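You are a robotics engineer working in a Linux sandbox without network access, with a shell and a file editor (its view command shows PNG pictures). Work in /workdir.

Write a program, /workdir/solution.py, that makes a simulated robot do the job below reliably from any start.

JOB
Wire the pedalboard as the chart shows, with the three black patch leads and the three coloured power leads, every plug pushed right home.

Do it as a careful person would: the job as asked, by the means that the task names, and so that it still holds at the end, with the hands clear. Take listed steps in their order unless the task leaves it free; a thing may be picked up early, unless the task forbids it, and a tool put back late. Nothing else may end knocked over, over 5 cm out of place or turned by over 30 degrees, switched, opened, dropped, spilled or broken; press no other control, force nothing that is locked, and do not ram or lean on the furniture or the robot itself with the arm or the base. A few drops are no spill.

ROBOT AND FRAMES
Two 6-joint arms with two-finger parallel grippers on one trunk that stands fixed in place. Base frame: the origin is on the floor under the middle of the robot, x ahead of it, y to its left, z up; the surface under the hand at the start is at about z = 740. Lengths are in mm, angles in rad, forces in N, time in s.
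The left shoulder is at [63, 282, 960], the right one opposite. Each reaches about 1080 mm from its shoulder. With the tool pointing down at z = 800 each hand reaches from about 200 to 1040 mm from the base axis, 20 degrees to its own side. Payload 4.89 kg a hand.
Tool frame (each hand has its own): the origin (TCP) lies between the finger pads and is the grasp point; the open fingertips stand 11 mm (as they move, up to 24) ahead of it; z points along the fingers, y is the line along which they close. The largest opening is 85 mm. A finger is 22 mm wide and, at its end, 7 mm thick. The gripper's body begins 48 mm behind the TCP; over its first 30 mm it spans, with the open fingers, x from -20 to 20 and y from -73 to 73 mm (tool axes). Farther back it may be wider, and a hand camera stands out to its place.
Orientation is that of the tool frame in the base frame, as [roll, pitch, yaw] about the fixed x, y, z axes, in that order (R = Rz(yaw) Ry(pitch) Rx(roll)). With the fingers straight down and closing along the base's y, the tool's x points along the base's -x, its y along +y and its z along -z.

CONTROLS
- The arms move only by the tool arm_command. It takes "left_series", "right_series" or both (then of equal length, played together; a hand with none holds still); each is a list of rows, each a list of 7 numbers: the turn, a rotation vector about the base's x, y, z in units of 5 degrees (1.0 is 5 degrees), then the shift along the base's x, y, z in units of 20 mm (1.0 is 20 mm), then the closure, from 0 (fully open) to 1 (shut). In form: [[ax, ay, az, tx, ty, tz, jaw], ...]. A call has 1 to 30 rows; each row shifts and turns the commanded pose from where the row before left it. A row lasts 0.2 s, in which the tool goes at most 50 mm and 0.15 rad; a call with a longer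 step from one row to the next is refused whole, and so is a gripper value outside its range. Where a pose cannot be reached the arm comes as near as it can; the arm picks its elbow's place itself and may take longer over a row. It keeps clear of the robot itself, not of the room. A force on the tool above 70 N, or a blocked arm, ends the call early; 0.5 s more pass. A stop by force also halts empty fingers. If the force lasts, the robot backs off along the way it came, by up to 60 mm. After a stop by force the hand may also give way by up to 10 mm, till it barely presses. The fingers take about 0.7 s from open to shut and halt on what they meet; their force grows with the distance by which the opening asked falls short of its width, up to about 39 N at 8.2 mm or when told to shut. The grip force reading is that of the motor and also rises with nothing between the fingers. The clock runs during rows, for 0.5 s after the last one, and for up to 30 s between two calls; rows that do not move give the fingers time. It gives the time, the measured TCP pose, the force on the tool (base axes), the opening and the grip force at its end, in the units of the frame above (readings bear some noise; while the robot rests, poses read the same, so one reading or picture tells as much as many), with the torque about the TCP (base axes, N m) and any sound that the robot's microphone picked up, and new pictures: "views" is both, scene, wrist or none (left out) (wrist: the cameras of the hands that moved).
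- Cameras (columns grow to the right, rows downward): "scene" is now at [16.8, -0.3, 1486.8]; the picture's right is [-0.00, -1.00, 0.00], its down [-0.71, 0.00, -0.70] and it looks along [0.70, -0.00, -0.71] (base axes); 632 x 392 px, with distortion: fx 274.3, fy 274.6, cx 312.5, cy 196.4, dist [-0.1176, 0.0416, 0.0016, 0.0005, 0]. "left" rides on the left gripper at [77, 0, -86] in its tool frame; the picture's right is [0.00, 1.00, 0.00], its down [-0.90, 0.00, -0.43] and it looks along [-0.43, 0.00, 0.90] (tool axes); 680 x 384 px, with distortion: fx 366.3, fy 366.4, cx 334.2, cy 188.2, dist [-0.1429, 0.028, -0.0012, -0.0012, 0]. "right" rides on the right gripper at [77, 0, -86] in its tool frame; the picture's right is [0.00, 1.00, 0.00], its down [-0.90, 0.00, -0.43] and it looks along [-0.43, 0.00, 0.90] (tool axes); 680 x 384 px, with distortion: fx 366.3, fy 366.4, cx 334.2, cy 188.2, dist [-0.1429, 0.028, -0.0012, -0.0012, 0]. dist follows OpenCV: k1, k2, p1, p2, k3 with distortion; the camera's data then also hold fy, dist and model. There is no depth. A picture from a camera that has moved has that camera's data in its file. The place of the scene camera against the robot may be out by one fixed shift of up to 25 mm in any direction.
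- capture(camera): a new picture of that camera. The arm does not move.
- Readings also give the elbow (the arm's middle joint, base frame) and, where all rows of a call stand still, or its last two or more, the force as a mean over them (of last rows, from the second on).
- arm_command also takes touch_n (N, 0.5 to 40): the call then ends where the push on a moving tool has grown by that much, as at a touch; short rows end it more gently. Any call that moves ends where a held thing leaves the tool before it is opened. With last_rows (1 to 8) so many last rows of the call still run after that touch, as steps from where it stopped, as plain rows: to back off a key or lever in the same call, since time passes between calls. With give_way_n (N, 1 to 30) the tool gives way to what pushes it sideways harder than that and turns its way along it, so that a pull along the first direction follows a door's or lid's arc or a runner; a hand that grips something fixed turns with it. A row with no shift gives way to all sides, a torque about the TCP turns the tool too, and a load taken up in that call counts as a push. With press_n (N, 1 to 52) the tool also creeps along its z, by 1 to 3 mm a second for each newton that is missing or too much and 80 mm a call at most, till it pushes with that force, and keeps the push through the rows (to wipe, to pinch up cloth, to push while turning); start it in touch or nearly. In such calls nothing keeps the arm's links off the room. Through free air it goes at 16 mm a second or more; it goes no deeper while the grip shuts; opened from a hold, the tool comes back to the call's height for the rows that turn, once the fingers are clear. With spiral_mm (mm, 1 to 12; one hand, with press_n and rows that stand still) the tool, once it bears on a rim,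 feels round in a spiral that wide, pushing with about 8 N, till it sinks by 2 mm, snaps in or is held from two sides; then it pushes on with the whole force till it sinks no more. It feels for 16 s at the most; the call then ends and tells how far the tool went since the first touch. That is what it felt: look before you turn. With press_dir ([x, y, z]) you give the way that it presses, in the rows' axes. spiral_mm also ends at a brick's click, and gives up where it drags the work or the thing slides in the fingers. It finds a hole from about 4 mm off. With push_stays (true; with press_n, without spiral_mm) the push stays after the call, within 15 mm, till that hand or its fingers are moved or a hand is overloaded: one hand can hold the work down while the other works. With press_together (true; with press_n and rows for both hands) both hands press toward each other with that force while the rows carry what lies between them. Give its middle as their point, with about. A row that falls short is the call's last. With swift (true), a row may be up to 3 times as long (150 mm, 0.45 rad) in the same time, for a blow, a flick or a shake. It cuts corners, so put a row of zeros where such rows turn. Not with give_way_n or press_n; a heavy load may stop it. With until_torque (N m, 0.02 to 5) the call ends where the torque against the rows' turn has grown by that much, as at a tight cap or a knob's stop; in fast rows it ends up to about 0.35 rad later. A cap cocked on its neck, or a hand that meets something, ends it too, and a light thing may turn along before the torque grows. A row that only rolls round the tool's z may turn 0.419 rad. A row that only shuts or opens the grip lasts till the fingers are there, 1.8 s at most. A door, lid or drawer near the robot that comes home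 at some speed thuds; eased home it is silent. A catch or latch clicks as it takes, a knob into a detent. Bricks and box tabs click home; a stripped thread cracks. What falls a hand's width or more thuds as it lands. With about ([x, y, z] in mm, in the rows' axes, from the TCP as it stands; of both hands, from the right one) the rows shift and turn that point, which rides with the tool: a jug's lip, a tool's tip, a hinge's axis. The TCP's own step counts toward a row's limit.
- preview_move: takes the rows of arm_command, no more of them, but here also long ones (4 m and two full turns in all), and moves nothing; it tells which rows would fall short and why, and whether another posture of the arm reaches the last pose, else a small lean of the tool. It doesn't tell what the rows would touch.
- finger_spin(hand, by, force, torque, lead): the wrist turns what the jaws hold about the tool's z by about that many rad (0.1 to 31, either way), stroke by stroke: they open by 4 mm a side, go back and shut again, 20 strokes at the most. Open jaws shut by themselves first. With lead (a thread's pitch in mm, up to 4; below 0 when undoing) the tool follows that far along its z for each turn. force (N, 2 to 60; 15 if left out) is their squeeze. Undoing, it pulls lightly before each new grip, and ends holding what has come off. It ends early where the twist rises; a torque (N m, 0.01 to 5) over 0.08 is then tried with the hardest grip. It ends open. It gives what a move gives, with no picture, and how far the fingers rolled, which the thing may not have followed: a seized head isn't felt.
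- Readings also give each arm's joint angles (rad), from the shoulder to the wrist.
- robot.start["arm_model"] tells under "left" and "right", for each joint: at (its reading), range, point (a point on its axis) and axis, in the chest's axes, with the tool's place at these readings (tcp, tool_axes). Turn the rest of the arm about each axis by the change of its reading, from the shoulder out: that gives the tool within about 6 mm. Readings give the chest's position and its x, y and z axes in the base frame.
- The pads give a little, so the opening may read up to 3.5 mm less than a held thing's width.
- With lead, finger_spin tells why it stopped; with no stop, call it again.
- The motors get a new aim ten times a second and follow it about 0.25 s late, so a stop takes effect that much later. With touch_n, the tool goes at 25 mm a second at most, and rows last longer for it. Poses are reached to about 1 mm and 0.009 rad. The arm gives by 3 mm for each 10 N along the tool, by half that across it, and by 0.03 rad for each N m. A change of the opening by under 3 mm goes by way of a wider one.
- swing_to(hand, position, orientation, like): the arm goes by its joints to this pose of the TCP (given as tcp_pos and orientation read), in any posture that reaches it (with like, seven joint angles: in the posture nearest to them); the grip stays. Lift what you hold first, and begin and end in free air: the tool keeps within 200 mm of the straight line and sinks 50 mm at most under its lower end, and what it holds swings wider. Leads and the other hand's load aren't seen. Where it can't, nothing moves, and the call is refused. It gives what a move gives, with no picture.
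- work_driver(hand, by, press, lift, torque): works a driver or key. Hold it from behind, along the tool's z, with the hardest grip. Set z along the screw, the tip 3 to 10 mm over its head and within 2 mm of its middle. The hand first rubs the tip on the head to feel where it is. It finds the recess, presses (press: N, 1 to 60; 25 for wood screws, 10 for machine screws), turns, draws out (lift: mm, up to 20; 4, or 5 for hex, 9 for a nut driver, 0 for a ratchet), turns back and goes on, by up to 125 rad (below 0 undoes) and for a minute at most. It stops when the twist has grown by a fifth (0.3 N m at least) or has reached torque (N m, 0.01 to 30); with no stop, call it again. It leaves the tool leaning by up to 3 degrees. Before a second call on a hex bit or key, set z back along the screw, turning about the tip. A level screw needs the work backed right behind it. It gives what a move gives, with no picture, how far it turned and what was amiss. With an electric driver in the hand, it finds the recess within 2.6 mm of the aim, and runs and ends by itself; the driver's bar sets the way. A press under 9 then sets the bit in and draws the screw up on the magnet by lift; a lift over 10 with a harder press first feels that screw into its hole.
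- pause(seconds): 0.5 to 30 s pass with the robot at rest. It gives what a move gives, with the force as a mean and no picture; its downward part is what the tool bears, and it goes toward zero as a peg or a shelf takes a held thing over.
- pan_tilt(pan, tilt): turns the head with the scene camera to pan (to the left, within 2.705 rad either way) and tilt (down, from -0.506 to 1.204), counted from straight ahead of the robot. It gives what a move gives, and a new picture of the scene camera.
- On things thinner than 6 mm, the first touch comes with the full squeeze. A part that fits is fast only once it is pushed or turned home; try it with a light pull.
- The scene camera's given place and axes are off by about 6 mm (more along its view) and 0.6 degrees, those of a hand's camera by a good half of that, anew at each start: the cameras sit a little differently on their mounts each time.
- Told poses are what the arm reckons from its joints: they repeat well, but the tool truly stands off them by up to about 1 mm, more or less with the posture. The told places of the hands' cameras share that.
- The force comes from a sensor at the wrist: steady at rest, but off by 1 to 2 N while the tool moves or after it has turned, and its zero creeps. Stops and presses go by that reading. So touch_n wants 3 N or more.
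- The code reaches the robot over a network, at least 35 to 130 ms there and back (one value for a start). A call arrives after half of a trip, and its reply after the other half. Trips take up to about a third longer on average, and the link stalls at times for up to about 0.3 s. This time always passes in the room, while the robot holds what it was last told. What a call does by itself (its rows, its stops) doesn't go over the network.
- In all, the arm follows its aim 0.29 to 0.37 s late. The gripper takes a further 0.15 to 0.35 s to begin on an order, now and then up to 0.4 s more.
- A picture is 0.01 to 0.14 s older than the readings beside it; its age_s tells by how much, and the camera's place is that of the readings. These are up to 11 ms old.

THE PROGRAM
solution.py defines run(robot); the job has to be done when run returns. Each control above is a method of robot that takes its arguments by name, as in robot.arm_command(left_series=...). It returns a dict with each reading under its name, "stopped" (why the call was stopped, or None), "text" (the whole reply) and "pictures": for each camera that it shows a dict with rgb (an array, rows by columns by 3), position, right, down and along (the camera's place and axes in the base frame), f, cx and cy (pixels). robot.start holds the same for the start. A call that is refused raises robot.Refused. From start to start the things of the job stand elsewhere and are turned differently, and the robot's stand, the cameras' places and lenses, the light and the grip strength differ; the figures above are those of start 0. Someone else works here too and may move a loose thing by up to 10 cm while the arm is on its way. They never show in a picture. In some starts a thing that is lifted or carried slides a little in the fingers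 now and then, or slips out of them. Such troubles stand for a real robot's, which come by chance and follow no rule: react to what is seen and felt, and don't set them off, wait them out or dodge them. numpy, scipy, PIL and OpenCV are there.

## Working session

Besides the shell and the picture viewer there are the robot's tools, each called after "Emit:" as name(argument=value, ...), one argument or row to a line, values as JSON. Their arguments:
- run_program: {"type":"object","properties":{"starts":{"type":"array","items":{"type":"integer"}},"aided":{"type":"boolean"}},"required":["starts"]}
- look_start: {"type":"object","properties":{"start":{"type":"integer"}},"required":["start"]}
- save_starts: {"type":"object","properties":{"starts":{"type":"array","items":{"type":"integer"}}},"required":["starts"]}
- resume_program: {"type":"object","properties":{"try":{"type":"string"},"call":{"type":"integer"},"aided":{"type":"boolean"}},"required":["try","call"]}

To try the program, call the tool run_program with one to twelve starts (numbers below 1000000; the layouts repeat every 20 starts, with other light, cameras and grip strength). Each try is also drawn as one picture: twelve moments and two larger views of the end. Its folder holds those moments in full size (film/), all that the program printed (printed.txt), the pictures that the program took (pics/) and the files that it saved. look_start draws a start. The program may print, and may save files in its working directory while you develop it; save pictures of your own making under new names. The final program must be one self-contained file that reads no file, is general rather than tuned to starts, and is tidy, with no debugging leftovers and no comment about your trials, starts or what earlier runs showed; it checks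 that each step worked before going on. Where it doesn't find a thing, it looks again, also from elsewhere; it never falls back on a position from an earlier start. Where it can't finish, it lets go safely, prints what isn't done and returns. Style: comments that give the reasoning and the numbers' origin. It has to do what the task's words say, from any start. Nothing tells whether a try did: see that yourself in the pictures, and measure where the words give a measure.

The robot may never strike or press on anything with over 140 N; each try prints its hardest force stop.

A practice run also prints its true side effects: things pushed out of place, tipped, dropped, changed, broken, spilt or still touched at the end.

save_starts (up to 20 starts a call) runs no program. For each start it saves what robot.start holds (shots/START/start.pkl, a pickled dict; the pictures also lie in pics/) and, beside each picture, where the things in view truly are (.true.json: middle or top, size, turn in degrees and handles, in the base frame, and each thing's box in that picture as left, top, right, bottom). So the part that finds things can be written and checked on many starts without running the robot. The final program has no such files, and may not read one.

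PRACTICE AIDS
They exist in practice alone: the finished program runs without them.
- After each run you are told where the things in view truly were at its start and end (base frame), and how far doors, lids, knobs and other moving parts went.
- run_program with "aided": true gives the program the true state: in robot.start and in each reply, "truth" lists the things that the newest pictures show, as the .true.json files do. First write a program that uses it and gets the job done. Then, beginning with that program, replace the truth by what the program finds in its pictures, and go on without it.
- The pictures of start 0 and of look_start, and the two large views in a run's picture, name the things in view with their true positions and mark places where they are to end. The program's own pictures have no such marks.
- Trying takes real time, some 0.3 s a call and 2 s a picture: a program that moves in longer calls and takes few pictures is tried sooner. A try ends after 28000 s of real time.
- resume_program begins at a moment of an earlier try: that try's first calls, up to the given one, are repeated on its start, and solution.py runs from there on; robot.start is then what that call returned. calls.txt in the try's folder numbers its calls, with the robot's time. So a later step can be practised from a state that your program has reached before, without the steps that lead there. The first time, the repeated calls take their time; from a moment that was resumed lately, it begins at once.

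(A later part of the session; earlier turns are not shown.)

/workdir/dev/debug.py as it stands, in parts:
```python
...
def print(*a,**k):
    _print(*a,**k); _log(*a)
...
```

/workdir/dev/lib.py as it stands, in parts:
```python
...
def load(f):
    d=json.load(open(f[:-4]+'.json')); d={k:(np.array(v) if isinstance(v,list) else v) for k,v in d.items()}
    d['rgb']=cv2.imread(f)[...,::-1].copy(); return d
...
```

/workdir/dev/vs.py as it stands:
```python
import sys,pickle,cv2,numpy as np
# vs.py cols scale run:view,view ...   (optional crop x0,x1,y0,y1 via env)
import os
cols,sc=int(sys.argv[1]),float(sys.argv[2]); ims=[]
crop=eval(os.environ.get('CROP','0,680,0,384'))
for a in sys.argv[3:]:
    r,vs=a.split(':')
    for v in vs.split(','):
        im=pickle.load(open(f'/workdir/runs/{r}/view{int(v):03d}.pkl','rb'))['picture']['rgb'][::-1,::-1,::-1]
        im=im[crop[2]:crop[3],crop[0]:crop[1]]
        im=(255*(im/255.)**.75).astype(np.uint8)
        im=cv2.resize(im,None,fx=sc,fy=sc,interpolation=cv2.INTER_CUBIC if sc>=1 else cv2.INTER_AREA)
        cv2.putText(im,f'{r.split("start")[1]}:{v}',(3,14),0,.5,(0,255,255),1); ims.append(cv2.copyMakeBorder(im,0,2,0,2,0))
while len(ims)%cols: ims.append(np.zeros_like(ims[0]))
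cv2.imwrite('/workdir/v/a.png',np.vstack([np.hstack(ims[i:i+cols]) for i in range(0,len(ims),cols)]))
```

Emit:
run_program(
  starts=[500,502,503,504,508,511,513,514,515,518],
  aided=true,
)

```text
start 500: the program ran to its end; ended at 1023 s after 373 calls; force stops 0; side effects: none; picture: runs/043_start500/film.png
truly, at the start (base frame, mm): black patch lead middle [737.0, 256.0, 744.0]; patch plug middle [830.0, 274.0, 746.0], turned -89.0 degrees; patch plug middle [830.0, 240.0, 746.0], turned -89.0 degrees; black patch lead middle [735.0, 335.0, 744.0]; patch plug middle [829.0, 343.0, 746.0], turned -96.0 degrees; patch plug middle [826.0, 309.0, 746.0], turned -95.0 degrees; black patch lead middle [840.0, 368.0, 744.0]; patch plug middle [931.0, 384.0, 746.0], turned -86.0 degrees; patch plug middle [934.0, 350.0, 746.0], turned -85.0 degrees; green power lead middle [664.0, -316.0, 743.0]; green power plug middle [750.0, -291.0, 745.0], turned -85.0 degrees; green power plug middle [753.0, -325.0, 745.0], turned -85.0 degrees; blue power lead middle [851.0, -383.0, 742.0]; blue power plug middle [966.0, -351.0, 745.0], turned -83.0 degrees; blue power plug middle [970.0, -385.0, 745.0], turned -83.0 degrees; orange power lead middle [780.0, -433.0, 742.0]
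truly, at the end (base frame, mm): black patch lead middle [687.0, 112.0, 771.0]; patch plug middle [773.0, 82.0, 783.0], turned -94.0 degrees; patch plug middle [775.0, 126.0, 783.0], turned -93.0 degrees; black patch lead middle [670.0, -102.0, 774.0]; patch plug middle [763.0, -83.0, 783.0], turned -94.0 degrees; patch plug middle [761.0, -130.0, 783.0], turned -93.0 degrees; black patch lead middle [678.0, 9.0, 770.0]; patch plug middle [769.0, 22.0, 783.0], turned -93.0 degrees; patch plug middle [767.0, -23.0, 783.0], turned -93.0 degrees; green power lead middle [672.0, -103.0, 776.0]; green power plug middle [754.0, -162.0, 783.0], turned 86.0 degrees; green power plug middle [760.0, -53.0, 783.0], turned 87.0 degrees; blue power lead middle [662.0, -61.0, 766.0]; blue power plug middle [766.0, 52.0, 783.0], turned -93.0 degrees; blue power plug middle [752.0, -192.0, 783.0], turned -93.0 degrees; orange power lead middle [656.0, -28.0, 763.0]
DROP at [-65.  -5.  84.] call 73
ECHO IN: the held thing left the tool
All twelve plugs are home.

start 502: the program ran to its end; ended at 1364 s after 498 calls; force stops 0; side effects: none; picture: runs/043_start502/film.png
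truly, at the start (base frame, mm): black patch lead middle [675.0, 247.0, 744.0]; patch plug middle [763.0, 279.0, 746.0], turned -80.0 degrees; patch plug middle [769.0, 245.0, 746.0], turned -80.0 degrees; black patch lead middle [633.0, 330.0, 744.0]; patch plug middle [725.0, 347.0, 746.0], turned -90.0 degrees; patch plug middle [725.0, 313.0, 746.0], turned -90.0 degrees; black patch lead middle [720.0, 415.0, 744.0]; patch plug middle [813.0, 430.0, 746.0], turned -92.0 degrees; patch plug middle [812.0, 396.0, 746.0], turned -91.0 degrees; green power lead middle [619.0, -291.0, 743.0]; green power plug middle [707.0, -310.0, 745.0], turned -113.0 degrees; green power plug middle [693.0, -342.0, 745.0], turned -113.0 degrees; blue power lead middle [720.0, -369.0, 742.0]; blue power plug middle [838.0, -341.0, 745.0], turned -91.0 degrees; blue power plug middle [837.0, -375.0, 745.0], turned -91.0 degrees; orange power lead middle [622.0, -468.0, 742.0]
truly, at the end (base frame, mm): black patch lead middle [605.0, 120.0, 771.0]; patch plug middle [687.0, 81.0, 783.0], turned -99.0 degrees; patch plug middle [694.0, 126.0, 783.0], turned -99.0 degrees; black patch lead middle [567.0, -92.0, 776.0]; patch plug middle [661.0, -82.0, 783.0], turned -99.0 degrees; patch plug middle [654.0, -128.0, 783.0], turned -99.0 degrees; black patch lead middle [584.0, 13.0, 772.0]; patch plug middle [678.0, 22.0, 783.0], turned -99.0 degrees; patch plug middle [671.0, -22.0, 783.0], turned -99.0 degrees; green power lead middle [572.0, -91.0, 766.0]; green power plug middle [644.0, -159.0, 783.0], turned 81.0 degrees; green power plug middle [661.0, -51.0, 783.0], turned 81.0 degrees; blue power lead middle [574.0, -54.0, 772.0]; blue power plug middle [639.0, -189.0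, 783.0], turned -99.0 degrees; blue power plug middle [677.0, 52.0, 783.0], turned -98.0 degrees; orange power lead middle [560.0, -15.0, 763.0]
DROP at [ -66. -213.   84.] call 276
POWER CHORUS: the held thing left the tool
DROP at [-34.  70.  62.] call 305
CHORUS 9V: the held thing left the tool
CHORUS 9V: the cable isn't where it was seen
CHORUS 9V: the cable isn't where it was seen
CHORUS 9V: something keeps the fingers from closing round the plug
All twelve plugs are home.

start 503: the program ran to its end; ended at 1022 s after 366 calls; force stops 0; side effects: none; picture: runs/043_start503/film.png
truly, at the start (base frame, mm): black patch lead middle [666.0, 349.0, 744.0]; patch plug middle [753.0, 315.0, 746.0], turned -122.0 degrees; patch plug middle [735.0, 286.0, 746.0], turned -122.0 degrees; black patch lead middle [845.0, 416.0, 744.0]; patch plug middle [938.0, 404.0, 746.0], turned -108.0 degrees; patch plug middle [928.0, 371.0, 746.0], turned -108.0 degrees; black patch lead middle [819.0, 538.0, 744.0]; patch plug middle [907.0, 506.0, 746.0], turned -120.0 degrees; patch plug middle [890.0, 476.0, 746.0], turned -120.0 degrees; green power lead middle [668.0, -230.0, 744.0]; green power plug middle [762.0, -245.0, 745.0], turned -110.0 degrees; green power plug middle [731.0, -293.0, 745.0], turned -115.0 degrees; blue power lead middle [743.0, -254.0, 742.0]; blue power plug middle [870.0, -280.0, 745.0], turned -110.0 degrees; blue power plug middle [836.0, -303.0, 745.0], turned -93.0 degrees; orange power lead middle [857.0, -467.0, 742.0]
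truly, at the end (base frame, mm): black patch lead middle [708.0, -60.0, 775.0]; patch plug middle [801.0, -40.0, 783.0], turned -93.0 degrees; patch plug middle [799.0, -86.0, 783.0], turned -93.0 degrees; black patch lead middle [714.0, 46.0, 773.0]; patch plug middle [806.0, 65.0, 783.0], turned -93.0 degrees; patch plug middle [804.0, 20.0, 783.0], turned -93.0 degrees; black patch lead middle [719.0, 151.0, 773.0]; patch plug middle [812.0, 170.0, 783.0], turned -93.0 degrees; patch plug middle [809.0, 125.0, 783.0], turned -93.0 degrees; green power lead middle [713.0, -57.0, 767.0]; green power plug middle [798.0, -9.0, 783.0], turned -93.0 degrees; green power plug middle [792.0, -118.0, 783.0], turned -93.0 degrees; blue power lead middle [699.0, -25.0, 766.0]; blue power plug middle [803.0, 95.0, 783.0], turned -92.0 degrees; blue power plug middle [791.0, -148.0, 783.0], turned -93.0 degrees; orange power lead middle [694.0, 15.0, 767.0]
All twelve plugs are home.

start 504: the program ran to its end; ended at 1137 s after 415 calls; force stops 0; side effects: none; picture: runs/043_start504/film.png
truly, at the start (base frame, mm): black patch lead middle [539.0, 227.0, 744.0]; patch plug middle [625.0, 266.0, 746.0], turned -76.0 degrees; patch plug middle [633.0, 233.0, 746.0], turned -76.0 degrees; black patch lead middle [768.0, 364.0, 744.0]; patch plug middle [862.0, 365.0, 746.0], turned -100.0 degrees; patch plug middle [856.0, 332.0, 746.0], turned -100.0 degrees; black patch lead middle [739.0, 499.0, 744.0]; patch plug middle [821.0, 546.0, 746.0], turned -71.0 degrees; patch plug middle [832.0, 513.0, 746.0], turned -71.0 degrees; green power lead middle [570.0, -162.0, 743.0]; green power plug middle [659.0, -161.0, 745.0], turned -100.0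 degrees; green power plug middle [653.0, -195.0, 745.0], turned -100.0 degrees; blue power lead middle [678.0, -230.0, 742.0]; blue power plug middle [797.0, -241.0, 745.0], turned -103.0 degrees; blue power plug middle [789.0, -274.0, 745.0], turned -103.0 degrees; orange power lead middle [803.0, -345.0, 742.0]
truly, at the end (base frame, mm): black patch lead middle [619.0, -31.0, 775.0]; patch plug middle [711.0, -8.0, 783.0], turned -91.0 degrees; patch plug middle [710.0, -55.0, 783.0], turned -91.0 degrees; black patch lead middle [628.0, 185.0, 771.0]; patch plug middle [715.0, 157.0, 783.0], turned -92.0 degrees; patch plug middle [715.0, 202.0, 783.0], turned -91.0 degrees; black patch lead middle [621.0, 75.0, 773.0]; patch plug middle [713.0, 97.0, 783.0], turned -91.0 degrees; patch plug middle [712.0, 52.0, 783.0], turned -91.0 degrees; green power lead middle [623.0, -31.0, 765.0]; green power plug middle [706.0, 22.0, 783.0], turned -91.0 degrees; green power plug middle [704.0, -87.0, 783.0], turned -91.0 degrees; blue power lead middle [623.0, 6.0, 772.0]; blue power plug middle [704.0, -117.0, 783.0], turned -92.0 degrees; blue power plug middle [709.0, 127.0, 783.0], turned -91.0 degrees; orange power lead middle [602.0, 45.0, 764.0]
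DROP at [-136.  353.   83.] call 69
ECHO IN: the held thing left the tool
DROP at [ -87. -278.   84.] call 238
POWER CHORUS: the held thing left the tool
DROP at [ -50. -289.   83.] call 250
POWER CHORUS: the held thing left the tool
DROP at [-146.  -27.   85.] call 378
FUZZ 9V: the held thing left the tool
All twelve plugs are home.

start 508: the program ran to its end; ended at 1000 s after 358 calls; force stops 0; side effects: none; picture: runs/043_start508/film.png
truly, at the start (base frame, mm): black patch lead middle [608.0, 317.0, 744.0]; patch plug middle [701.0, 332.0, 746.0], turned -91.0 degrees; patch plug middle [700.0, 298.0, 746.0], turned -91.0 degrees; black patch lead middle [510.0, 380.0, 744.0]; patch plug middle [604.0, 390.0, 746.0], turned -94.0 degrees; patch plug middle [601.0, 356.0, 746.0], turned -94.0 degrees; black patch lead middle [695.0, 366.0, 744.0]; patch plug middle [768.0, 422.0, 746.0], turned -57.0 degrees; patch plug middle [787.0, 393.0, 746.0], turned -56.0 degrees; green power lead middle [565.0, -264.0, 743.0]; green power plug middle [655.0, -264.0, 745.0], turned -101.0 degrees; green power plug middle [648.0, -297.0, 745.0], turned -100.0 degrees; blue power lead middle [606.0, -363.0, 742.0]; blue power plug middle [720.0, -326.0, 745.0], turned -80.0 degrees; blue power plug middle [726.0, -359.0, 745.0], turned -80.0 degrees; orange power lead middle [798.0, -251.0, 743.0]
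truly, at the end (base frame, mm): black patch lead middle [553.0, 160.0, 772.0]; patch plug middle [636.0, 121.0, 783.0], turned -99.0 degrees; patch plug middle [642.0, 165.0, 783.0], turned -98.0 degrees; black patch lead middle [516.0, -52.0, 772.0]; patch plug middle [610.0, -42.0, 783.0], turned -99.0 degrees; patch plug middle [603.0, -88.0, 783.0], turned -99.0 degrees; black patch lead middle [535.0, 61.0, 770.0]; patch plug middle [626.0, 62.0, 783.0], turned -99.0 degrees; patch plug middle [619.0, 17.0, 783.0], turned -99.0 degrees; green power lead middle [519.0, -49.0, 774.0]; green power plug middle [593.0, -119.0, 783.0], turned 81.0 degrees; green power plug middle [610.0, -12.0, 783.0], turned 81.0 degrees; blue power lead middle [511.0, -13.0, 765.0]; blue power plug middle [626.0, 92.0, 783.0], turned -99.0 degrees; blue power plug middle [588.0, -149.0, 783.0], turned -99.0 degrees; orange power lead middle [533.0, -9.0, 779.0]
All twelve plugs are home.

start 511: the program ran to its end; ended at 924 s after 337 calls; force stops 0; side effects: none; picture: runs/043_start511/film.png
truly, at the start (base frame, mm): black patch lead middle [580.0, 275.0, 744.0]; patch plug middle [663.0, 319.0, 746.0], turned -73.0 degrees; patch plug middle [673.0, 286.0, 746.0], turned -73.0 degrees; black patch lead middle [760.0, 462.0, 744.0]; patch plug middle [846.0, 424.0, 746.0], turned -124.0 degrees; patch plug middle [827.0, 396.0, 746.0], turned -124.0 degrees; black patch lead middle [535.0, 424.0, 744.0]; patch plug middle [609.0, 482.0, 746.0], turned -62.0 degrees; patch plug middle [625.0, 452.0, 746.0], turned -62.0 degrees; green power lead middle [557.0, -238.0, 743.0]; green power plug middle [646.0, -233.0, 745.0], turned -97.0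 degrees; green power plug middle [642.0, -266.0, 745.0], turned -97.0 degrees; blue power lead middle [728.0, -330.0, 742.0]; blue power plug middle [843.0, -299.0, 745.0], turned -83.0 degrees; blue power plug middle [847.0, -333.0, 745.0], turned -83.0 degrees; orange power lead middle [633.0, -370.0, 742.0]
truly, at the end (base frame, mm): black patch lead middle [601.0, 28.0, 771.0]; patch plug middle [688.0, 4.0, 783.0], turned -90.0 degrees; patch plug middle [687.0, 49.0, 783.0], turned -89.0 degrees; black patch lead middle [595.0, 129.0, 773.0]; patch plug middle [686.0, 154.0, 783.0], turned -90.0 degrees; patch plug middle [687.0, 109.0, 783.0], turned -89.0 degrees; black patch lead middle [597.0, -82.0, 775.0]; patch plug middle [688.0, -56.0, 783.0], turned -90.0 degrees; patch plug middle [689.0, -103.0, 783.0], turned -89.0 degrees; green power lead middle [600.0, -82.0, 768.0]; green power plug middle [683.0, -26.0, 783.0], turned -89.0 degrees; green power plug middle [684.0, -135.0, 783.0], turned -90.0 degrees; blue power lead middle [606.0, -40.0, 785.0]; blue power plug middle [682.0, 79.0, 784.0], turned -86.0 degrees; blue power plug middle [684.0, -165.0, 783.0], turned 90.0 degrees; orange power lead middle [578.0, -6.0, 764.0]
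All twelve plugs are home.

start 513: the program ran to its end; ended at 1083 s after 380 calls; force stops 0; side effects: none; picture: runs/043_start513/film.png
truly, at the start (base frame, mm): black patch lead middle [496.0, 298.0, 744.0]; patch plug middle [586.0, 326.0, 746.0], turned -83.0 degrees; patch plug middle [590.0, 292.0, 746.0], turned -83.0 degrees; black patch lead middle [611.0, 365.0, 744.0]; patch plug middle [701.0, 336.0, 746.0], turned -119.0 degrees; patch plug middle [685.0, 306.0, 746.0], turned -119.0 degrees; black patch lead middle [608.0, 524.0, 744.0]; patch plug middle [701.0, 509.0, 746.0], turned -109.0 degrees; patch plug middle [690.0, 477.0, 746.0], turned -109.0 degrees; green power lead middle [671.0, -296.0, 742.0]; green power plug middle [745.0, -261.0, 745.0], turned -60.0 degrees; green power plug middle [762.0, -291.0, 745.0], turned -60.0 degrees; blue power lead middle [516.0, -356.0, 742.0]; blue power plug middle [630.0, -321.0, 745.0], turned -81.0 degrees; blue power plug middle [636.0, -355.0, 745.0], turned -81.0 degrees; orange power lead middle [634.0, -402.0, 742.0]
truly, at the end (base frame, mm): black patch lead middle [460.0, 160.0, 783.0]; patch plug middle [544.0, 130.0, 783.0], turned -90.0 degrees; patch plug middle [544.0, 175.0, 783.0], turned -90.0 degrees; black patch lead middle [457.0, 51.0, 771.0]; patch plug middle [543.0, 25.0, 783.0], turned -91.0 degrees; patch plug middle [543.0, 70.0, 783.0], turned -90.0 degrees; black patch lead middle [451.0, -60.0, 774.0]; patch plug middle [543.0, -35.0, 783.0], turned -90.0 degrees; patch plug middle [543.0, -82.0, 783.0], turned -90.0 degrees; green power lead middle [459.0, -54.0, 773.0]; green power plug middle [538.0, -5.0, 783.0], turned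 -92.0 degrees; green power plug middle [537.0, -114.0, 783.0], turned 89.0 degrees; blue power lead middle [440.0, -22.0, 766.0]; blue power plug middle [538.0, 100.0, 783.0], turned -90.0 degrees; blue power plug middle [537.0, -144.0, 783.0], turned -91.0 degrees; orange power lead middle [433.0, 12.0, 760.0]
DROP at [-64. 175.  86.] call 341
FUZZ 9V: the held thing left the tool
All twelve plugs are home.

start 514: the program ran to its end; ended at 1612 s after 586 calls; force stops 1, the hardest at 70 N; side effects: none; picture: runs/043_start514/film.png
truly, at the start (base frame, mm): black patch lead middle [757.0, 258.0, 744.0]; patch plug middle [850.0, 270.0, 746.0], turned -93.0 degrees; patch plug middle [848.0, 236.0, 746.0], turned -93.0 degrees; black patch lead middle [850.0, 381.0, 744.0]; patch plug middle [944.0, 377.0, 746.0], turned -115.0 degrees; patch plug middle [930.0, 346.0, 746.0], turned -115.0 degrees; black patch lead middle [716.0, 378.0, 744.0]; patch plug middle [794.0, 431.0, 746.0], turned -66.0 degrees; patch plug middle [807.0, 400.0, 746.0], turned -66.0 degrees; green power lead middle [704.0, -318.0, 743.0]; green power plug middle [793.0, -307.0, 745.0], turned -94.0 degrees; green power plug middle [791.0, -341.0, 745.0], turned -94.0 degrees; blue power lead middle [900.0, -372.0, 742.0]; blue power plug middle [1019.0, -365.0, 745.0], turned -95.0 degrees; blue power plug middle [1016.0, -399.0, 745.0], turned -95.0 degrees; orange power lead middle [861.0, -543.0, 742.0]
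truly, at the end (base frame, mm): black patch lead middle [663.0, 58.0, 773.0]; patch plug middle [750.0, 96.0, 783.0], turned -81.0 degrees; patch plug middle [757.0, 52.0, 783.0], turned -81.0 degrees; black patch lead middle [701.0, -164.0, 779.0]; patch plug middle [783.0, -111.0, 783.0], turned -81.0 degrees; patch plug middle [790.0, -158.0, 783.0], turned -81.0 degrees; black patch lead middle [680.0, -45.0, 771.0]; patch plug middle [766.0, -7.0, 783.0], turned -81.0 degrees; patch plug middle [773.0, -52.0, 783.0], turned -81.0 degrees; green power lead middle [730.0, -139.0, 791.0]; green power plug middle [790.0, -190.0, 783.0], turned 99.0 degrees; green power plug middle [773.0, -83.0, 783.0], turned -81.0 degrees; blue power lead middle [679.0, -109.0, 768.0]; blue power plug middle [757.0, 21.0, 783.0], turned -81.0 degrees; blue power plug middle [795.0, -220.0, 783.0], turned -81.0 degrees; orange power lead middle [668.0, -78.0, 764.0]
DROP at [ -3. 313.  84.] call 143
CHORUS IN: the held thing left the tool
DROP at [-112.  314.   84.] call 156
CHORUS IN: the held thing left the tool
DROP at [-85. 146.  84.] call 192
FUZZ OUT: the held thing left the tool
FUZZ OUT: seen from near, the hand has no room there
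DROP at [ -46. -255.   84.] call 243
POWER ECHO: the held thing left the tool
ECHO 9V: the plug isn't where it was seen
ECHO 9V: the plug isn't where it was seen
POWER ECHO: stopped in row 3 (right hand): the force on the tool passed its limit at 70 N (the readings are from after the stop); the commanded pose is now the measured one
ECHO 9V: the plug isn't where it was seen
POWER CHORUS: something holds the plug back from its socket
All twelve plugs are home.

start 515: the program ran to its end; ended at 1146 s after 416 calls; force stops 0; side effects: none; picture: runs/043_start515/film.png
truly, at the start (base frame, mm): black patch lead middle [664.0, 259.0, 744.0]; patch plug middle [758.0, 268.0, 746.0], turned -95.0 degrees; patch plug middle [755.0, 234.0, 746.0], turned -95.0 degrees; black patch lead middle [809.0, 361.0, 748.0]; patch plug middle [903.0, 369.0, 746.0], turned -97.0 degrees; patch plug middle [899.0, 335.0, 746.0], turned -97.0 degrees; black patch lead middle [702.0, 322.0, 744.0]; patch plug middle [791.0, 351.0, 746.0], turned -83.0 degrees; patch plug middle [796.0, 317.0, 746.0], turned -83.0 degrees; green power lead middle [698.0, -283.0, 743.0]; green power plug middle [782.0, -316.0, 745.0], turned -123.0 degrees; green power plug middle [763.0, -345.0, 745.0], turned -123.0 degrees; blue power lead middle [771.0, -433.0, 742.0]; blue power plug middle [872.0, -369.0, 745.0], turned -66.0 degrees; blue power plug middle [886.0, -400.0, 745.0], turned -66.0 degrees; orange power lead middle [818.0, -521.0, 742.0]
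truly, at the end (base frame, mm): black patch lead middle [607.0, 69.0, 771.0]; patch plug middle [696.0, 53.0, 783.0], turned -84.0 degrees; patch plug middle [691.0, 98.0, 783.0], turned -83.0 degrees; black patch lead middle [614.0, -42.0, 776.0]; patch plug middle [703.0, -6.0, 783.0], turned -83.0 degrees; patch plug middle [708.0, -51.0, 783.0], turned -83.0 degrees; black patch lead middle [630.0, -142.0, 764.0]; patch plug middle [715.0, -111.0, 783.0], turned -84.0 degrees; patch plug middle [720.0, -158.0, 783.0], turned -83.0 degrees; green power lead middle [637.0, -144.0, 778.0]; green power plug middle [719.0, -190.0, 783.0], turned -84.0 degrees; green power plug middle [706.0, -82.0, 783.0], turned -83.0 degrees; blue power lead middle [627.0, -108.0, 771.0]; blue power plug middle [722.0, -219.0, 783.0], turned -84.0 degrees; blue power plug middle [694.0, 23.0, 783.0], turned -83.0 degrees; orange power lead middle [600.0, -72.0, 763.0]
DROP at [  29. -365.   84.] call 255
POWER CHORUS: the held thing left the tool
DROP at [-60.  71.  84.] call 306
CHORUS 9V: the held thing left the tool
DROP at [  -7. -348.   84.] call 353
POWER FUZZ: the held thing left the tool
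All twelve plugs are home.

start 518: the program ran to its end; ended at 1273 s after 459 calls; force stops 0; side effects: none; picture: runs/043_start518/film.png
truly, at the start (base frame, mm): black patch lead middle [528.0, 262.0, 744.0]; patch plug middle [622.0, 265.0, 746.0], turned -99.0 degrees; patch plug middle [617.0, 232.0, 746.0], turned -99.0 degrees; black patch lead middle [630.0, 322.0, 744.0]; patch plug middle [724.0, 323.0, 746.0], turned -100.0 degrees; patch plug middle [718.0, 289.0, 746.0], turned -100.0 degrees; black patch lead middle [630.0, 438.0, 744.0]; patch plug middle [723.0, 425.0, 746.0], turned -108.0 degrees; patch plug middle [713.0, 393.0, 746.0], turned -108.0 degrees; green power lead middle [725.0, -311.0, 743.0]; green power plug middle [809.0, -281.0, 745.0], turned -82.0 degrees; green power plug middle [814.0, -315.0, 745.0], turned -82.0 degrees; blue power lead middle [597.0, -382.0, 742.0]; blue power plug middle [710.0, -344.0, 745.0], turned -80.0 degrees; blue power plug middle [716.0, -377.0, 745.0], turned -80.0 degrees; orange power lead middle [757.0, -473.0, 742.0]
truly, at the end (base frame, mm): black patch lead middle [493.0, 70.0, 771.0]; patch plug middle [582.0, 53.0, 783.0], turned -84.0 degrees; patch plug middle [577.0, 98.0, 783.0], turned -83.0 degrees; black patch lead middle [510.0, -146.0, 775.0]; patch plug middle [599.0, -111.0, 783.0], turned -84.0 degrees; patch plug middle [604.0, -158.0, 783.0], turned -84.0 degrees; black patch lead middle [500.0, -42.0, 772.0]; patch plug middle [588.0, -6.0, 783.0], turned -84.0 degrees; patch plug middle [593.0, -51.0, 783.0], turned -84.0 degrees; green power lead middle [525.0, -133.0, 772.0]; green power plug middle [591.0, -82.0, 783.0],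 turned 97.0 degrees; green power plug middle [602.0, -190.0, 783.0], turned 95.0 degrees; blue power lead middle [494.0, -109.0, 770.0]; blue power plug middle [580.0, 23.0, 783.0], turned -84.0 degrees; blue power plug middle [606.0, -220.0, 783.0], turned -84.0 degrees; orange power lead middle [485.0, -73.0, 763.0]
DROP at [-89.  42.  84.] call 99
CHORUS OUT: the held thing left the tool
CHORUS OUT: the plug isn't where it was seen
DROP at [ 179. -296.   84.] call 220
POWER ECHO: the held thing left the tool
POWER ECHO: something keeps the fingers from closing round the plug
DROP at [-186. -159.   84.] call 269
POWER ECHO: the held thing left the tool
DROP at [-220.  -79.   83.] call 297
POWER ECHO: the held thing left the tool
All twelve plugs are home.
```

```bash
cd /workdir && cp final_v10.py solution.py; grep -n -B16 -A12 "70 N" runs/043_start514/log.txt | cut -c1-190 | sed 's/ r=[0-9]*//; s/^[0-9]*.//' | head -34; echo; grep -n "snap" runs/043_start511/log.txt | sed -n 10p; n=$(grep -n "snap" runs/043_start511/log.txt | sed -n 10p | cut -d: -f1); sed -n "$((n-24)),$((n+10))p" runs/043_start511/log.txt | cut -c1-170 | sed 's/ r=[0-9]*//'
```

```text
   # draw CABLE 12.0 0
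> 337 t=924.5 arm r n=8  p=[624.2, -168.8, 856.3] F=[-2.1, 6.2, 1.7] w=20.4 g=0.1  
   # view 118
   # cable 12.0 [ 615.1 -176.2  745. ] [ 3.2 -0.3] 0.58
> 338 t=926.3 arm r n=5  p=[612.6, -174.1, 786.0] F=[-1.6, 4.8, 1.6] w=14.4 g=0.1  
> 339 t=930.2 arm r n=16 {'touch_n': 4.0} p=[612.9, -174.1, 764.2] F=[-0.3, 1.0, 0.6] w=14.4 g=0.1 stopped in row 16 (right hand): the force on the tool changed by as much as was 
> 340 t=931.8 arm r n=1  p=[612.9, -174.1, 764.3] F=[-0.1, 1.0, 0.3] w=1.6 g=40.6  
   # pinch 0.2999999999999545 1.6 [-0.1 -0.3  0.3]
> 341 t=936.7 arm r n=21 {'touch_n': 7.0} p=[640.5, -209.3, 823.8] F=[-1.3, 0.3, 0.4] w=1.6 g=40.8  
> 342 t=939.2 arm r n=9 {'touch_n': 7.0} p=[666.7, -245.2, 823.7] F=[-0.6, 1.1, 0.3] w=1.6 g=40.7  
> 343 t=941.1 arm r n=6 {'touch_n': 7.0} p=[685.2, -269.0, 824.2] F=[-0.1, 0.1, -0.2] w=1.6 g=40.6  
> 344 t=945.0 arm r n=16 {'touch_n': 4.0} p=[685.3, -269.4, 765.6] F=[-0.6, -0.2, 0.3] w=1.6 g=40.3  
> 345 t=946.5 arm r n=1  p=[685.3, -269.4, 765.6] F=[-0.2, -0.3, 0.0] w=26.8 g=0.1  
> 346 t=951.0 arm r n=19 {'touch_n': 7.0} p=[685.8, -269.3, 856.1] F=[0.5, -0.2, 0.0] w=26.8 g=0.1  
   # ===== unplug
> 347 t=953.9 arm r n=10  p=[797.6, -190.5, 885.8] F=[0.9, -2.8, -0.8] w=14.8 g=0.0  
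> 348 t=955.2 arm r n=3  p=[797.4, -190.7, 828.4] F=[1.2, -3.0, 1.5] w=14.8 g=0.1 stopped in row 3 (right hand): the force on the tool passed its limit at 70 N (the reading {'stop
POWER ECHO: stopped in row 3 (right hand): the force on the tool passed its limit at 70 N (the readings are from after the stop); the commanded pose is now the measured one
> 349 t=957.1 arm r n=6 {'touch_n': 7.0} p=[797.1, -190.6, 855.5] F=[-0.6, 0.2, 0.0] w=14.8 g=0.1  {'stops so far': '1, the hardest at 70 N'}
   # ===== ECHO 9V
> 350 t=959.2 arm r n=7  p=[638.2, -286.1, 998.8] F=[-0.4, 0.1, 0.4] w=85.2 g=0.1  {'stops so far': '1, the hardest at 70 N'}
   # view 119
> 351 t=961.2 arm r n=6  p=[805.0, -254.8, 999.4] F=[-1.2, 0.4, 0.1] w=85.2 g=0.1  {'stops so far': '1, the hardest at 70 N'}
   # view 120
> 352 t=964.2 arm r n=6  p=[628.1, -231.3, 999.3] F=[-0.7, -0.6, -0.3] w=85.2 g=0.0  {'stops so far': '1, the hardest at 70 N'}
   # view 121
> 353 t=966.3 arm r n=6  p=[794.7, -199.4, 999.9] F=[-0.9, 0.1, 0.8] w=85.2 g=0.1  {'stops so far': '1, the hardest at 70 N'}
   # view 122
> 354 t=969.4 arm r n=7  p=[711.4, -399.9, 999.4] F=[-1.3, 0.4, 0.3] w=85.2 g=0.0  {'stops so far': '1, the hardest at 70 N'}
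   # view 123
> 355 t=971.3 arm r n=6  p=[871.5, -400.0, 992.4] F=[-0.2, -0.2, 0.2] w=85.2 g=0.1  {'stops so far': '1, the hardest at 70 N'}
   # view 124
> 356 t=973.0 arm r n=5  p=[985.0, -380.9, 955.8] F=[-0.5, -0.5, 0.6] w=85.2 g=0.1  {'stops so far': '1, the hardest at 70 N'}
   # view 125

271:   # push 2.6 0.5 9.0 False snap
> 111 t=304.6 arm l n=16 {'touch_n': 4.0} p=[818.7, 404.4, 765.4] F=[-0.7, -1.0, 0.8] w=19.5 g=0.1 stopped in row 16 (left hand): the force on the tool changed by a
> 112 t=306.0 arm l n=1  p=[818.7, 404.4, 765.3] F=[-0.2, -0.9, -0.1] w=12.8 g=27.9  
   # pinch 1.4040839880027534 12.8 [-0.   0.3  1.4]
   # view 38
   # edge 1.24
   # hold [18.9 18.7] -0.7 0.8
> 113 t=312.8 arm l n=30 {'touch_n': 7.0} p=[730.6, 386.3, 823.7] F=[0.3, 0.4, -0.6] w=12.8 g=28.0  
> 114 t=319.5 arm l n=30 {'touch_n': 7.0} p=[584.4, 355.9, 824.1] F=[-0.7, -0.6, -0.7] w=12.8 g=27.7  
> 115 t=326.3 arm l n=30 {'touch_n': 7.0} p=[501.8, 272.5, 823.7] F=[0.1, -0.1, -0.3] w=12.8 g=27.4  
> 116 t=333.1 arm l n=30 {'touch_n': 7.0} p=[503.3, 123.1, 823.5] F=[-1.0, -2.0, -1.6] w=12.8 g=28.0  
> 117 t=339.8 arm l n=30 {'touch_n': 7.0} p=[633.3, 109.0, 819.4] F=[-0.3, -0.2, -0.2] w=12.8 g=27.4  
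> 118 t=341.4 arm l n=4 {'touch_n': 7.0} p=[637.3, 109.0, 802.0] F=[-0.2, 0.4, -0.3] w=12.8 g=28.2  
> 119 t=342.6 arm l n=2  p=[637.3, 109.0, 802.1] F=[-0.1, 0.2, -0.3] w=12.8 g=27.7  
   # view 39
   # true [([649.0, 109.0, 783.0], 0.0, 90)]
   # edge 1.38
   # hold [18.7 18.8] -0.3 0.81
   # hole [-0.   0.1]
> 120 t=343.6 arm l n=1  p=[637.3, 109.0, 802.1] F=[-0.1, 0.0, -0.6] w=12.8 g=28.1  
> 121 t=345.3 arm l n=5 {'touch_n': 8.0} p=[649.5, 108.7, 801.5] F=[-1.2, -0.4, 0.2] w=12.8 g=28.3  
   # push -25.0 24.7 1.1 False 
> 122 t=348.3 arm l n=11 {'touch_n': 22.896499889817164} p=[672.1, 109.0, 801.9] F=[-9.0, -2.5, 2.0] w=12.8 g=27.7  
   # push 1.0 2.1 8.9 False 
> 123 t=349.2 arm l n=1  p=[673.7, 109.0, 801.9] F=[-9.1, -2.7, 2.4] w=12.8 g=27.8  {'heard': 'snap'}
   # push 2.6 0.5 9.0 False snap
> 124 t=350.2 arm l n=1  p=[675.3, 108.9, 802.1] F=[-11.2, -3.2, 2.7] w=12.8 g=27.6  
   # push 4.2 -1.1 11.1 False 
> 125 t=351.2 arm l n=1  p=[675.3, 108.9, 802.1] F=[-14.8, -2.8, 3.3] w=12.8 g=27.8  
   # push 5.8 -1.1 14.7 False 
> 126 t=352.1 arm l n=1  p=[675.3, 108.9, 802.1] F=[-0.2, -1.8, 0.2] w=12.8 g=28.0  
> 127 t=353.5 arm l n=1  p=[675.3, 108.9, 802.1] F=[0.6, -1.1, -0.5] w=17.6 g=0.2  
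> 128 t=355.1 arm l n=4  p=[675.6, 109.0, 855.8] F=[0.9, -0.4, -0.6] w=17.6 g=0.1  
   # view 40
   # gap -0.6999999999981412
   # true [([687.0, 109.0, 783.0], 0.0, 90)]
```

```bash
cd /workdir && cat > dev/moved.py <<'E'
import pickle,glob,sys,numpy as np
# when did the RETURN plug (or the board) move?
for run in sorted(glob.glob('runs/'+sys.argv[1])):
    last=None; out=[]
    for f in sorted(glob.glob(run+'/view*.pkl')):
        d=pickle.load(open(f,'rb'))
        c=[t for t in d['truth'] or [] if t['name']=='pedalboard']
        if c:
            p=np.r_[c[0]['centre'][:2],c[0]['yaw']]
            if last is None or abs(p-last).max()>1.5: out.append((f[-7:-4],d['call'],p.tolist())); last=p
    print(run[5:],out)
E
python3 dev/moved.py '043_*'; grep -n "=====\|^[A-Z]\|# draw" runs/043_start514/log.txt | sed -n 14,60p | cut -c1-90 | tr '\n' ';'
```

```text
043_start500 [('052', 165, [834.0, -22.0, -93.0])]
043_start502 [('049', 159, [738.0, -28.0, -99.0])]
043_start503 []
043_start504 [('054', 169, [779.0, 56.0, -91.0])]
043_start508 [('049', 158, [686.0, 12.0, -99.0])]
043_start511 [('049', 161, [755.0, 9.0, -89.0])]
043_start513 [('048', 153, [610.0, 30.0, -90.0])]
043_start514 [('016', 36, [845.0, -36.0, -79.0]), ('103', 302, [839.0, -37.0, -81.0])]
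043_start515 []
043_start518 [('061', 202, [659.0, -39.0, -84.0])]
439:   # draw CABLE 12.0 0;499:   # ===== POWER ECHO;522:DROP at [ -46. -255.   84.] call 243;523:POWER ECHO: the held thing left the tool;534:   # draw CABLE 12.0 0;612:   # ===== ECHO 9V;623:   # draw CABLE 64.0 0;642:ECHO 9V: the plug isn't where it was seen;650:   # draw PIN 0.0 0;695:ECHO 9V: the plug isn't where it was seen;703:   # draw CABLE 12.0 0;717:   # ===== unplug;720:POWER ECHO: stopped in row 3 (right hand): the force on the tool passed its limit at 7;722:   # ===== ECHO 9V;740:ECHO 9V: the plug isn't where it was seen;758:   # draw CABLE 12.0 0;836:   # ===== POWER CHORUS;845:   # draw CABLE 44.0 0;912:POWER CHORUS: something holds the plug back from its socket;979:   # ===== CHORUS 9V;1019:   # ===== POWER FUZZ;1028:   # draw CABLE 16.0 0;1113:   # ===== FUZZ 9V;1154:   # ===== inspect;1185:All twelve plugs are home.;
```

```bash
cd /workdir && n=$(grep -n "===== CHORUS 9V" runs/043_start511/log.txt | head -1| cut -d: -f1); sed -n "$n,$((n+62))p" runs/043_start511/log.txt | grep -v "edge\|# push" | cut -c1-130 | sed 's/ r=[0-9]*//'; tail -12 runs/043_start511/log.txt | cut -c1-330
```

```text
   # ===== CHORUS 9V
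> 252 t=672.3 arm r n=7  p=[507.1, -190.7, 999.8] F=[-0.1, 0.1, -0.7] w=85.1 g=0.0  
   # view 83
> 253 t=674.3 arm r n=6  p=[677.1, -189.4, 999.9] F=[0.6, 0.4, 0.1] w=85.1 g=0.1  
   # view 84
   # option [-199.4 -288.1] 80 1.05 16 0 wind 15
> 254 t=680.7 arm r n=13  p=[497.0, -282.2, 855.7] F=[-0.5, -0.1, 3.3] w=16.8 g=0.1  
   # view 85
   # pick [ 496.8 -278.7  745.2] [0.  0.9] 80 1.07
   # true [([496.0, -291.0, 746.0], 86.0, 87)]
> 255 t=682.8 arm r n=4  p=[493.4, -293.8, 786.1] F=[-0.7, 0.2, 2.6] w=16.8 g=0.1  
> 256 t=686.6 arm r n=16 {'touch_n': 4.0} p=[493.8, -294.1, 764.3] F=[0.6, 0.0, 0.3] w=16.8 g=0.1 stopped in row 16 (right 
> 257 t=687.9 arm r n=1  p=[493.8, -294.1, 764.5] F=[0.5, -0.1, 0.5] w=9.9 g=27.6  
   # pinch 0.2999999999999545 9.9 [-0.2 -0.2  0.3]
   # view 86
   # hold [16.6 19. ] -0.9 0.86
> 258 t=694.7 arm r n=30 {'touch_n': 7.0} p=[524.4, -209.4, 824.7] F=[-0.5, 0.0, -0.6] w=9.6 g=27.8  
> 259 t=700.1 arm r n=23 {'touch_n': 7.0} p=[563.6, -102.4, 824.4] F=[1.0, 0.1, -0.7] w=9.6 g=27.7  
> 260 t=705.4 arm r n=23 {'touch_n': 7.0} p=[602.6, 5.8, 824.7] F=[-0.4, 0.2, -0.9] w=9.6 g=27.9  
> 261 t=711.6 arm r n=27 {'touch_n': 7.0} p=[659.7, 80.6, 802.4] F=[-0.2, 0.1, -1.1] w=9.6 g=27.5  
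> 262 t=712.8 arm r n=2  p=[659.6, 80.6, 802.5] F=[-0.3, -0.1, -0.5] w=9.6 g=27.0  
   # view 87
   # true [([663.0, 80.0, 784.0], 5.0, 88)]
   # hold [16.1 19.4] -1.1 0.43
   # hole [-0.1 -0.6]
> 263 t=713.8 arm r n=1  p=[659.6, 80.6, 802.5] F=[-0.3, 0.5, -0.8] w=9.6 g=27.6  
> 264 t=716.0 arm r n=6 {'touch_n': 14.0} p=[671.4, 79.2, 802.5] F=[-4.0, -3.9, 0.7] w=9.6 g=27.5  
> 265 t=717.3 arm r n=3 {'touch_n': 10.261261034393316} p=[675.9, 79.3, 802.5] F=[-5.8, -3.5, 1.0] w=9.6 g=28.0  
> 266 t=718.3 arm r n=1  p=[678.2, 79.2, 802.5] F=[-5.1, -3.7, 1.1] w=9.6 g=27.9  {'heard': 'snap'}
> 267 t=719.2 arm r n=1  p=[678.3, 79.2, 802.5] F=[-8.0, -4.7, 2.3] w=9.6 g=27.4  
> 268 t=720.2 arm r n=1  p=[678.3, 79.2, 802.5] F=[0.8, -0.6, 0.2] w=9.6 g=27.9  
> 269 t=721.6 arm r n=1  p=[678.3, 79.2, 802.5] F=[1.1, -0.1, -0.2] w=14.4 g=0.0  
> 270 t=723.1 arm r n=4  p=[678.1, 79.2, 856.3] F=[1.1, -0.2, -0.4] w=14.4 g=0.0  
   # view 88
   # gap -0.20000000000017337
   # true [([682.0, 79.0, 784.0], 5.0, 88)]
   # ===== POWER FUZZ
> 271 t=726.7 arm r n=14  p=[548.8, -370.6, 999.7] F=[0.6, 0.2, -1.2] w=85.1 g=0.0  
   # view 89
> 272 t=728.9 arm r n=7  p=[748.9, -369.2, 999.5] F=[0.9, -0.1, -0.8] w=85.1 g=0.1  
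   # view 90
> 273 t=730.7 arm r n=5  p=[895.0, -367.6, 987.9] F=[0.7, -0.1, -0.9] w=85.1 g=0.2  
   # view 91
   # option [  70.6 -452.1] -28 1.02 11 0 wind 62
> 274 t=740.5 arm r n=7  p=[765.5, -439.5, 855.9] F=[1.3, 0.0, -1.7] w=16.8 g=0.1  
   # view 92
   # pick [ 769.4 -440.6  745.2] [0.2 0.6] -27 1.09
   # true [([760.0, -437.0, 745.0], -27.0, 90), ([746.0, -468.0, 745.0], -35.0, 90)]
> 275 t=742.5 arm r n=4  p=[755.3, -433.5, 786.1] F=[1.7, 0.5, -0.6] w=16.8 g=0.0  
> 276 t=746.6 arm r n=16 {'touch_n': 4.0} p=[755.4, -433.6, 764.3] F=[0.0, 0.2, 0.2] w=16.8 g=0.0 stopped in row 16 (right 
> 277 t=747.9 arm r n=1  p=[755.4, -433.6, 764.3] F=[-0.1, -0.5, -0.2] w=9.9 g=28.2  
   # pinch 0.09999999999990905 9.9 [-0.1  0.   0.1]
   # view 93
   # hold [16.7 19. ] 0.4 0.85
> 278 t=752.7 arm r n=20 {'touch_n': 7.0} p=[727.1, -406.0, 824.1] F=[0.6, 0.3, 1.0] w=9.9 g=27.7  
> 279 t=755.1 arm r n=8 {'touch_n': 7.0} p=[698.3, -378.3, 823.9] F=[-0.5, -0.2, -0.5] w=9.9 g=27.5  
   # view 108
   # gap 0.39999999999983515
   # true [([681.0, 184.0, 783.0], 0.0, 89)]
   # ===== inspect
> 334 t=917.1 r=1993 arm r n=5  p=[690.3, 90.5, 936.0] F=[-0.2, -0.2, -0.1] w=85.1 g=0.1  
   # view 109
> 335 t=919.0 r=1996 arm r n=6  p=[691.9, -109.8, 936.5] F=[0.3, -0.3, 0.3] w=85.1 g=0.0  
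   # view 110
   # gaps {'ECHO IN': -0.1, 'CHORUS OUT': 0.0, 'CHORUS IN': 0.2, 'FUZZ OUT': 0.4, 'CHORUS 9V': 0.2, 'FUZZ 9V': 0.8, 'RETURN': -0.1, 'ECHO OUT': -0.1, 'POWER ECHO': -0.0, 'ECHO 9V': -0.0, 'POWER CHORUS': -0.2, 'POWER FUZZ': -0.0}
> 336 t=920.0 r=1997 arm r n=1 {'touch_n': 7.0} p=[691.7, -109.6, 935.9] F=[0.1, 0.0, 0.2] w=85.1 g=0.0  
> 337 t=923.5 r=2000 arm r n=13  p=[449.5, -400.0, 1200.2] F=[-0.2, 0.4, -0.2] w=85.1 g=0.1  
All twelve plugs are home.
```

```bash
cd /workdir && python3 - <<'E'
import pickle,glob,numpy as np
last=None
for f in sorted(glob.glob('runs/043_start514/view*.pkl')):
    d=pickle.load(open(f,'rb'))
    c=[t['centre'] for t in d['truth'] or [] if t['name']=='patch plug' and t['centre'][2]==783 and abs(t['centre'][1]+159)<10]
    if c and (last is None or abs(np.array(c[0])-last).max()>1): print(f[-7:-4],d['call'],c[0],'prev',prev if last is not None else ''); last=np.array(c[0])
    if c: prev=(f[-7:-4],d['call'])
E
sed -n 612,702p runs/043_start514/log.txt | grep -v "edge\|# push\|# true" | cut -c1-120 | sed 's/ t=[0-9.]* r=[0-9]* arm//; s/touch_n.: //; s/ g=[0-9.]*//' | head -90
```

```text
024 53 [763.0, -166.0, 783.0] prev 
025 62 [800.0, -159.0, 783.0] prev ('024', 53)
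103 302 [790.0, -157.0, 783.0] prev ('102', 294)
   # ===== ECHO 9V
> 290 r n=7  p=[638.2, -286.1, 999.6] F=[0.1, 0.1, 0.0] w=85.2  
   # view 98
> 291 r n=6  p=[805.3, -254.7, 999.2] F=[0.7, -0.5, -0.8] w=85.2  
   # view 99
> 292 r n=6  p=[627.8, -231.6, 999.5] F=[0.4, 0.1, -0.2] w=85.2  
   # view 100
> 293 r n=6  p=[794.7, -199.5, 999.7] F=[0.1, -0.5, -0.6] w=85.2  
   # view 101
   # option [ -13.8 -136.2] -14 0.93 146 None wind 92
   # option [ -13.8 -136.2] -14 0.93 146 None wind 92
   # draw CABLE 64.0 0
> 294 r n=6  p=[711.3, -179.3, 856.0] F=[0.1, 0.2, 0.3] w=19.6  
   # view 102
   # cable 64.0 [ 700.  -181.8  745. ] [ 0.1 -0. ] 0.59
> 295 r n=4  p=[699.5, -183.3, 785.9] F=[0.4, 0.0, -0.2] w=10.4  
> 296 r n=16 {'4.0} p=[700.8, -182.9, 764.6] F=[-0.3, 0.0, 1.2] w=10.4 stopped in row
> 297 r n=1  p=[700.7, -182.9, 764.1] F=[-0.7, -0.1, 0.1] w=2.3  
   # pinch 0.10000000000002274 2.3 [0.4 0.4 0.1]
> 298 r n=29 {'7.0} p=[637.7, -126.0, 823.5] F=[1.1, -0.1, -0.5] w=2.3  
> 299 r n=16 {'4.0} p=[637.9, -126.0, 765.4] F=[0.2, -0.4, 0.9] w=2.3  
> 300 r n=1  p=[637.8, -126.0, 765.4] F=[0.3, -0.1, 0.1] w=27.6  
> 301 r n=19 {'7.0} p=[637.6, -126.2, 855.5] F=[-0.6, -0.1, -0.2] w=27.6  
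> 302 r n=6  p=[566.3, -96.9, 999.2] F=[-0.8, -0.1, -0.1] w=85.2  
   # view 103
> 303 r n=6  p=[733.0, -65.0, 998.8] F=[-0.7, -0.6, -0.4] w=85.2  
   # view 104
   # option [-254.    12.7] 132 1.09 13 0 wind 77
> 304 r n=22  p=[536.4, -83.9, 855.6] F=[-2.3, 3.3, 1.2] w=16.8  
   # view 105
ECHO 9V: the plug isn't where it was seen
> 305 r n=1 {'7.0} p=[536.5, -83.9, 855.8] F=[0.6, 0.0, 0.3] w=16.8  
> 306 r n=21  p=[530.1, -93.4, 999.3] F=[2.1, -3.6, -1.4] w=84.8  
   # view 106
> 307 r n=6  p=[697.4, -61.9, 999.6] F=[1.9, -3.8, -1.8] w=84.8  
   # view 107
   # option [-253.8   12.6] 133 1.07 136 0 wind 87
   # option [-253.8   12.6] 133 1.07 136 0 wind 87
   # draw PIN 0.0 0
> 308 r n=8  p=[531.0, -80.1, 855.7] F=[2.8, -5.3, -1.3] w=20.0  
   # view 108
   # pick [536.  -82.8 745. ] [-2.1 -0.2] 141 1.1
> 309 r n=4  p=[523.8, -73.6, 785.5] F=[2.9, -5.3, -1.5] w=12.0  
> 310 r n=16 {'4.0} p=[524.0, -73.6, 763.9] F=[-0.3, 1.0, 0.5] w=12.0 stopped in row 
> 311 r n=1  p=[524.0, -73.7, 763.9] F=[0.3, 0.5, 0.3] w=5.6  
   # pinch -0.10000000000002274 5.6 [-0.3 -0.3 -0.1]
> 312 r n=26 {'7.0} p=[581.3, -99.8, 824.2] F=[-0.9, 0.7, -0.2] w=5.6  
> 313 r n=13 {'7.0} p=[638.3, -125.9, 823.9] F=[-0.4, 1.0, 0.1] w=5.6  
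> 314 r n=16 {'4.0} p=[638.1, -125.7, 766.0] F=[0.4, 0.4, -0.2] w=5.6  
> 315 r n=1  p=[638.1, -125.7, 765.9] F=[0.4, 0.1, 0.6] w=30.8  
> 316 r n=19 {'7.0} p=[638.0, -125.7, 856.1] F=[0.1, 0.1, -0.6] w=30.8  
> 317 r n=5  p=[601.1, -89.5, 1000.4] F=[0.1, -0.7, -0.6] w=85.2  
   # view 109
> 318 r n=6  p=[768.7, -58.1, 999.8] F=[0.0, 0.0, -0.3] w=85.2  
   # view 110
   # option [-152.4  -48.7] 177 1.0 4 0 wind 93
> 319 r n=27  p=[648.7, -121.3, 855.7] F=[-1.3, 4.2, 0.9] w=16.4  
   # view 111
   # pick [ 645. -122.  745.] [ 0.1 -1. ] -170 1.0
> 320 r n=4  p=[660.7, -119.4, 785.8] F=[-1.1, 3.5, 1.0] w=16.4  
> 321 r n=16 {'4.0} p=[660.7, -119.5, 764.0] F=[0.0, 0.7, 1.4] w=16.4 stopped in row 
> 322 r n=1  p=[660.7, -119.5, 764.1] F=[0.3, 0.2, 0.4] w=10.0  
   # pinch 0.10000000000002274 10.0 [ 0.4 -0.   0.1]
   # view 112
   # hold [13.  15.2] -17.4 0.59
> 323 r n=17 {'7.0} p=[642.4, -135.7, 824.1] F=[-0.2, -0.1, -0.9] w=10.0  
> 324 r n=5 {'7.0} p=[625.0, -151.8, 824.1] F=[0.0, 0.8, 0.8] w=10.0  
> 325 r n=5 {'7.0} p=[606.1, -167.6, 824.0] F=[-0.3, -0.7, -0.3] w=10.0  
> 326 r n=5 {'7.0} p=[588.0, -183.7, 824.0] F=[-0.3, -0.3, -0.6] w=10.0  
> 327 r n=5 {'7.0} p=[570.1, -199.6, 823.8] F=[0.1, -0.3, 0.1] w=10.0  
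> 328 r n=16 {'4.0} p=[570.6, -199.3, 765.5] F=[0.0, 0.8, 0.3] w=10.0  
> 329 r n=1  p=[570.6, -199.3, 765.6] F=[0.0, 0.5, 0.5] w=35.2  
> 330 r n=19 {'7.0} p=[570.2, -199.3, 855.9] F=[0.0, -0.1, -1.0] w=35.2  
> 331 r n=12  p=[587.1, -203.9, 999.9] F=[1.5, -2.8, -1.3] w=85.2  
   # view 113
> 332 r n=6  p=[754.0, -172.1, 999.8] F=[1.7, -2.5, -1.1] w=85.2  
   # view 114
   # option [-236.2 -103.7] -169 1.1 4 0 wind 275
> 333 r n=24  p=[576.1, -191.4, 855.8] F=[2.6, -7.7, -1.7] w=16.8  
   # view 115
ECHO 9V: the plug isn't where it was seen
> 334 r n=1 {'7.0} p=[576.2, -191.4, 855.8] F=[0.0, 0.2, 0.1] w=16.8  
> 335 r n=23  p=[541.7, -154.7, 999.6] F=[-2.2, 4.8, 0.7] w=85.2  
   # view 116
> 336 r n=6  p=[709.1, -123.1, 999.3] F=[-2.4, 4.5, 0.9] w=84.8  
   # view 117
   # option [-237.  -103.7] -171 0.98 135 0 wind 201
   # option [-237.  -103.7] -171 0.98 135 0 wind 201
```

```bash
cd /workdir && python3 dev/vs.py 2 0.8 043_start514:101,105,108,115
```

```text
(no output)
```

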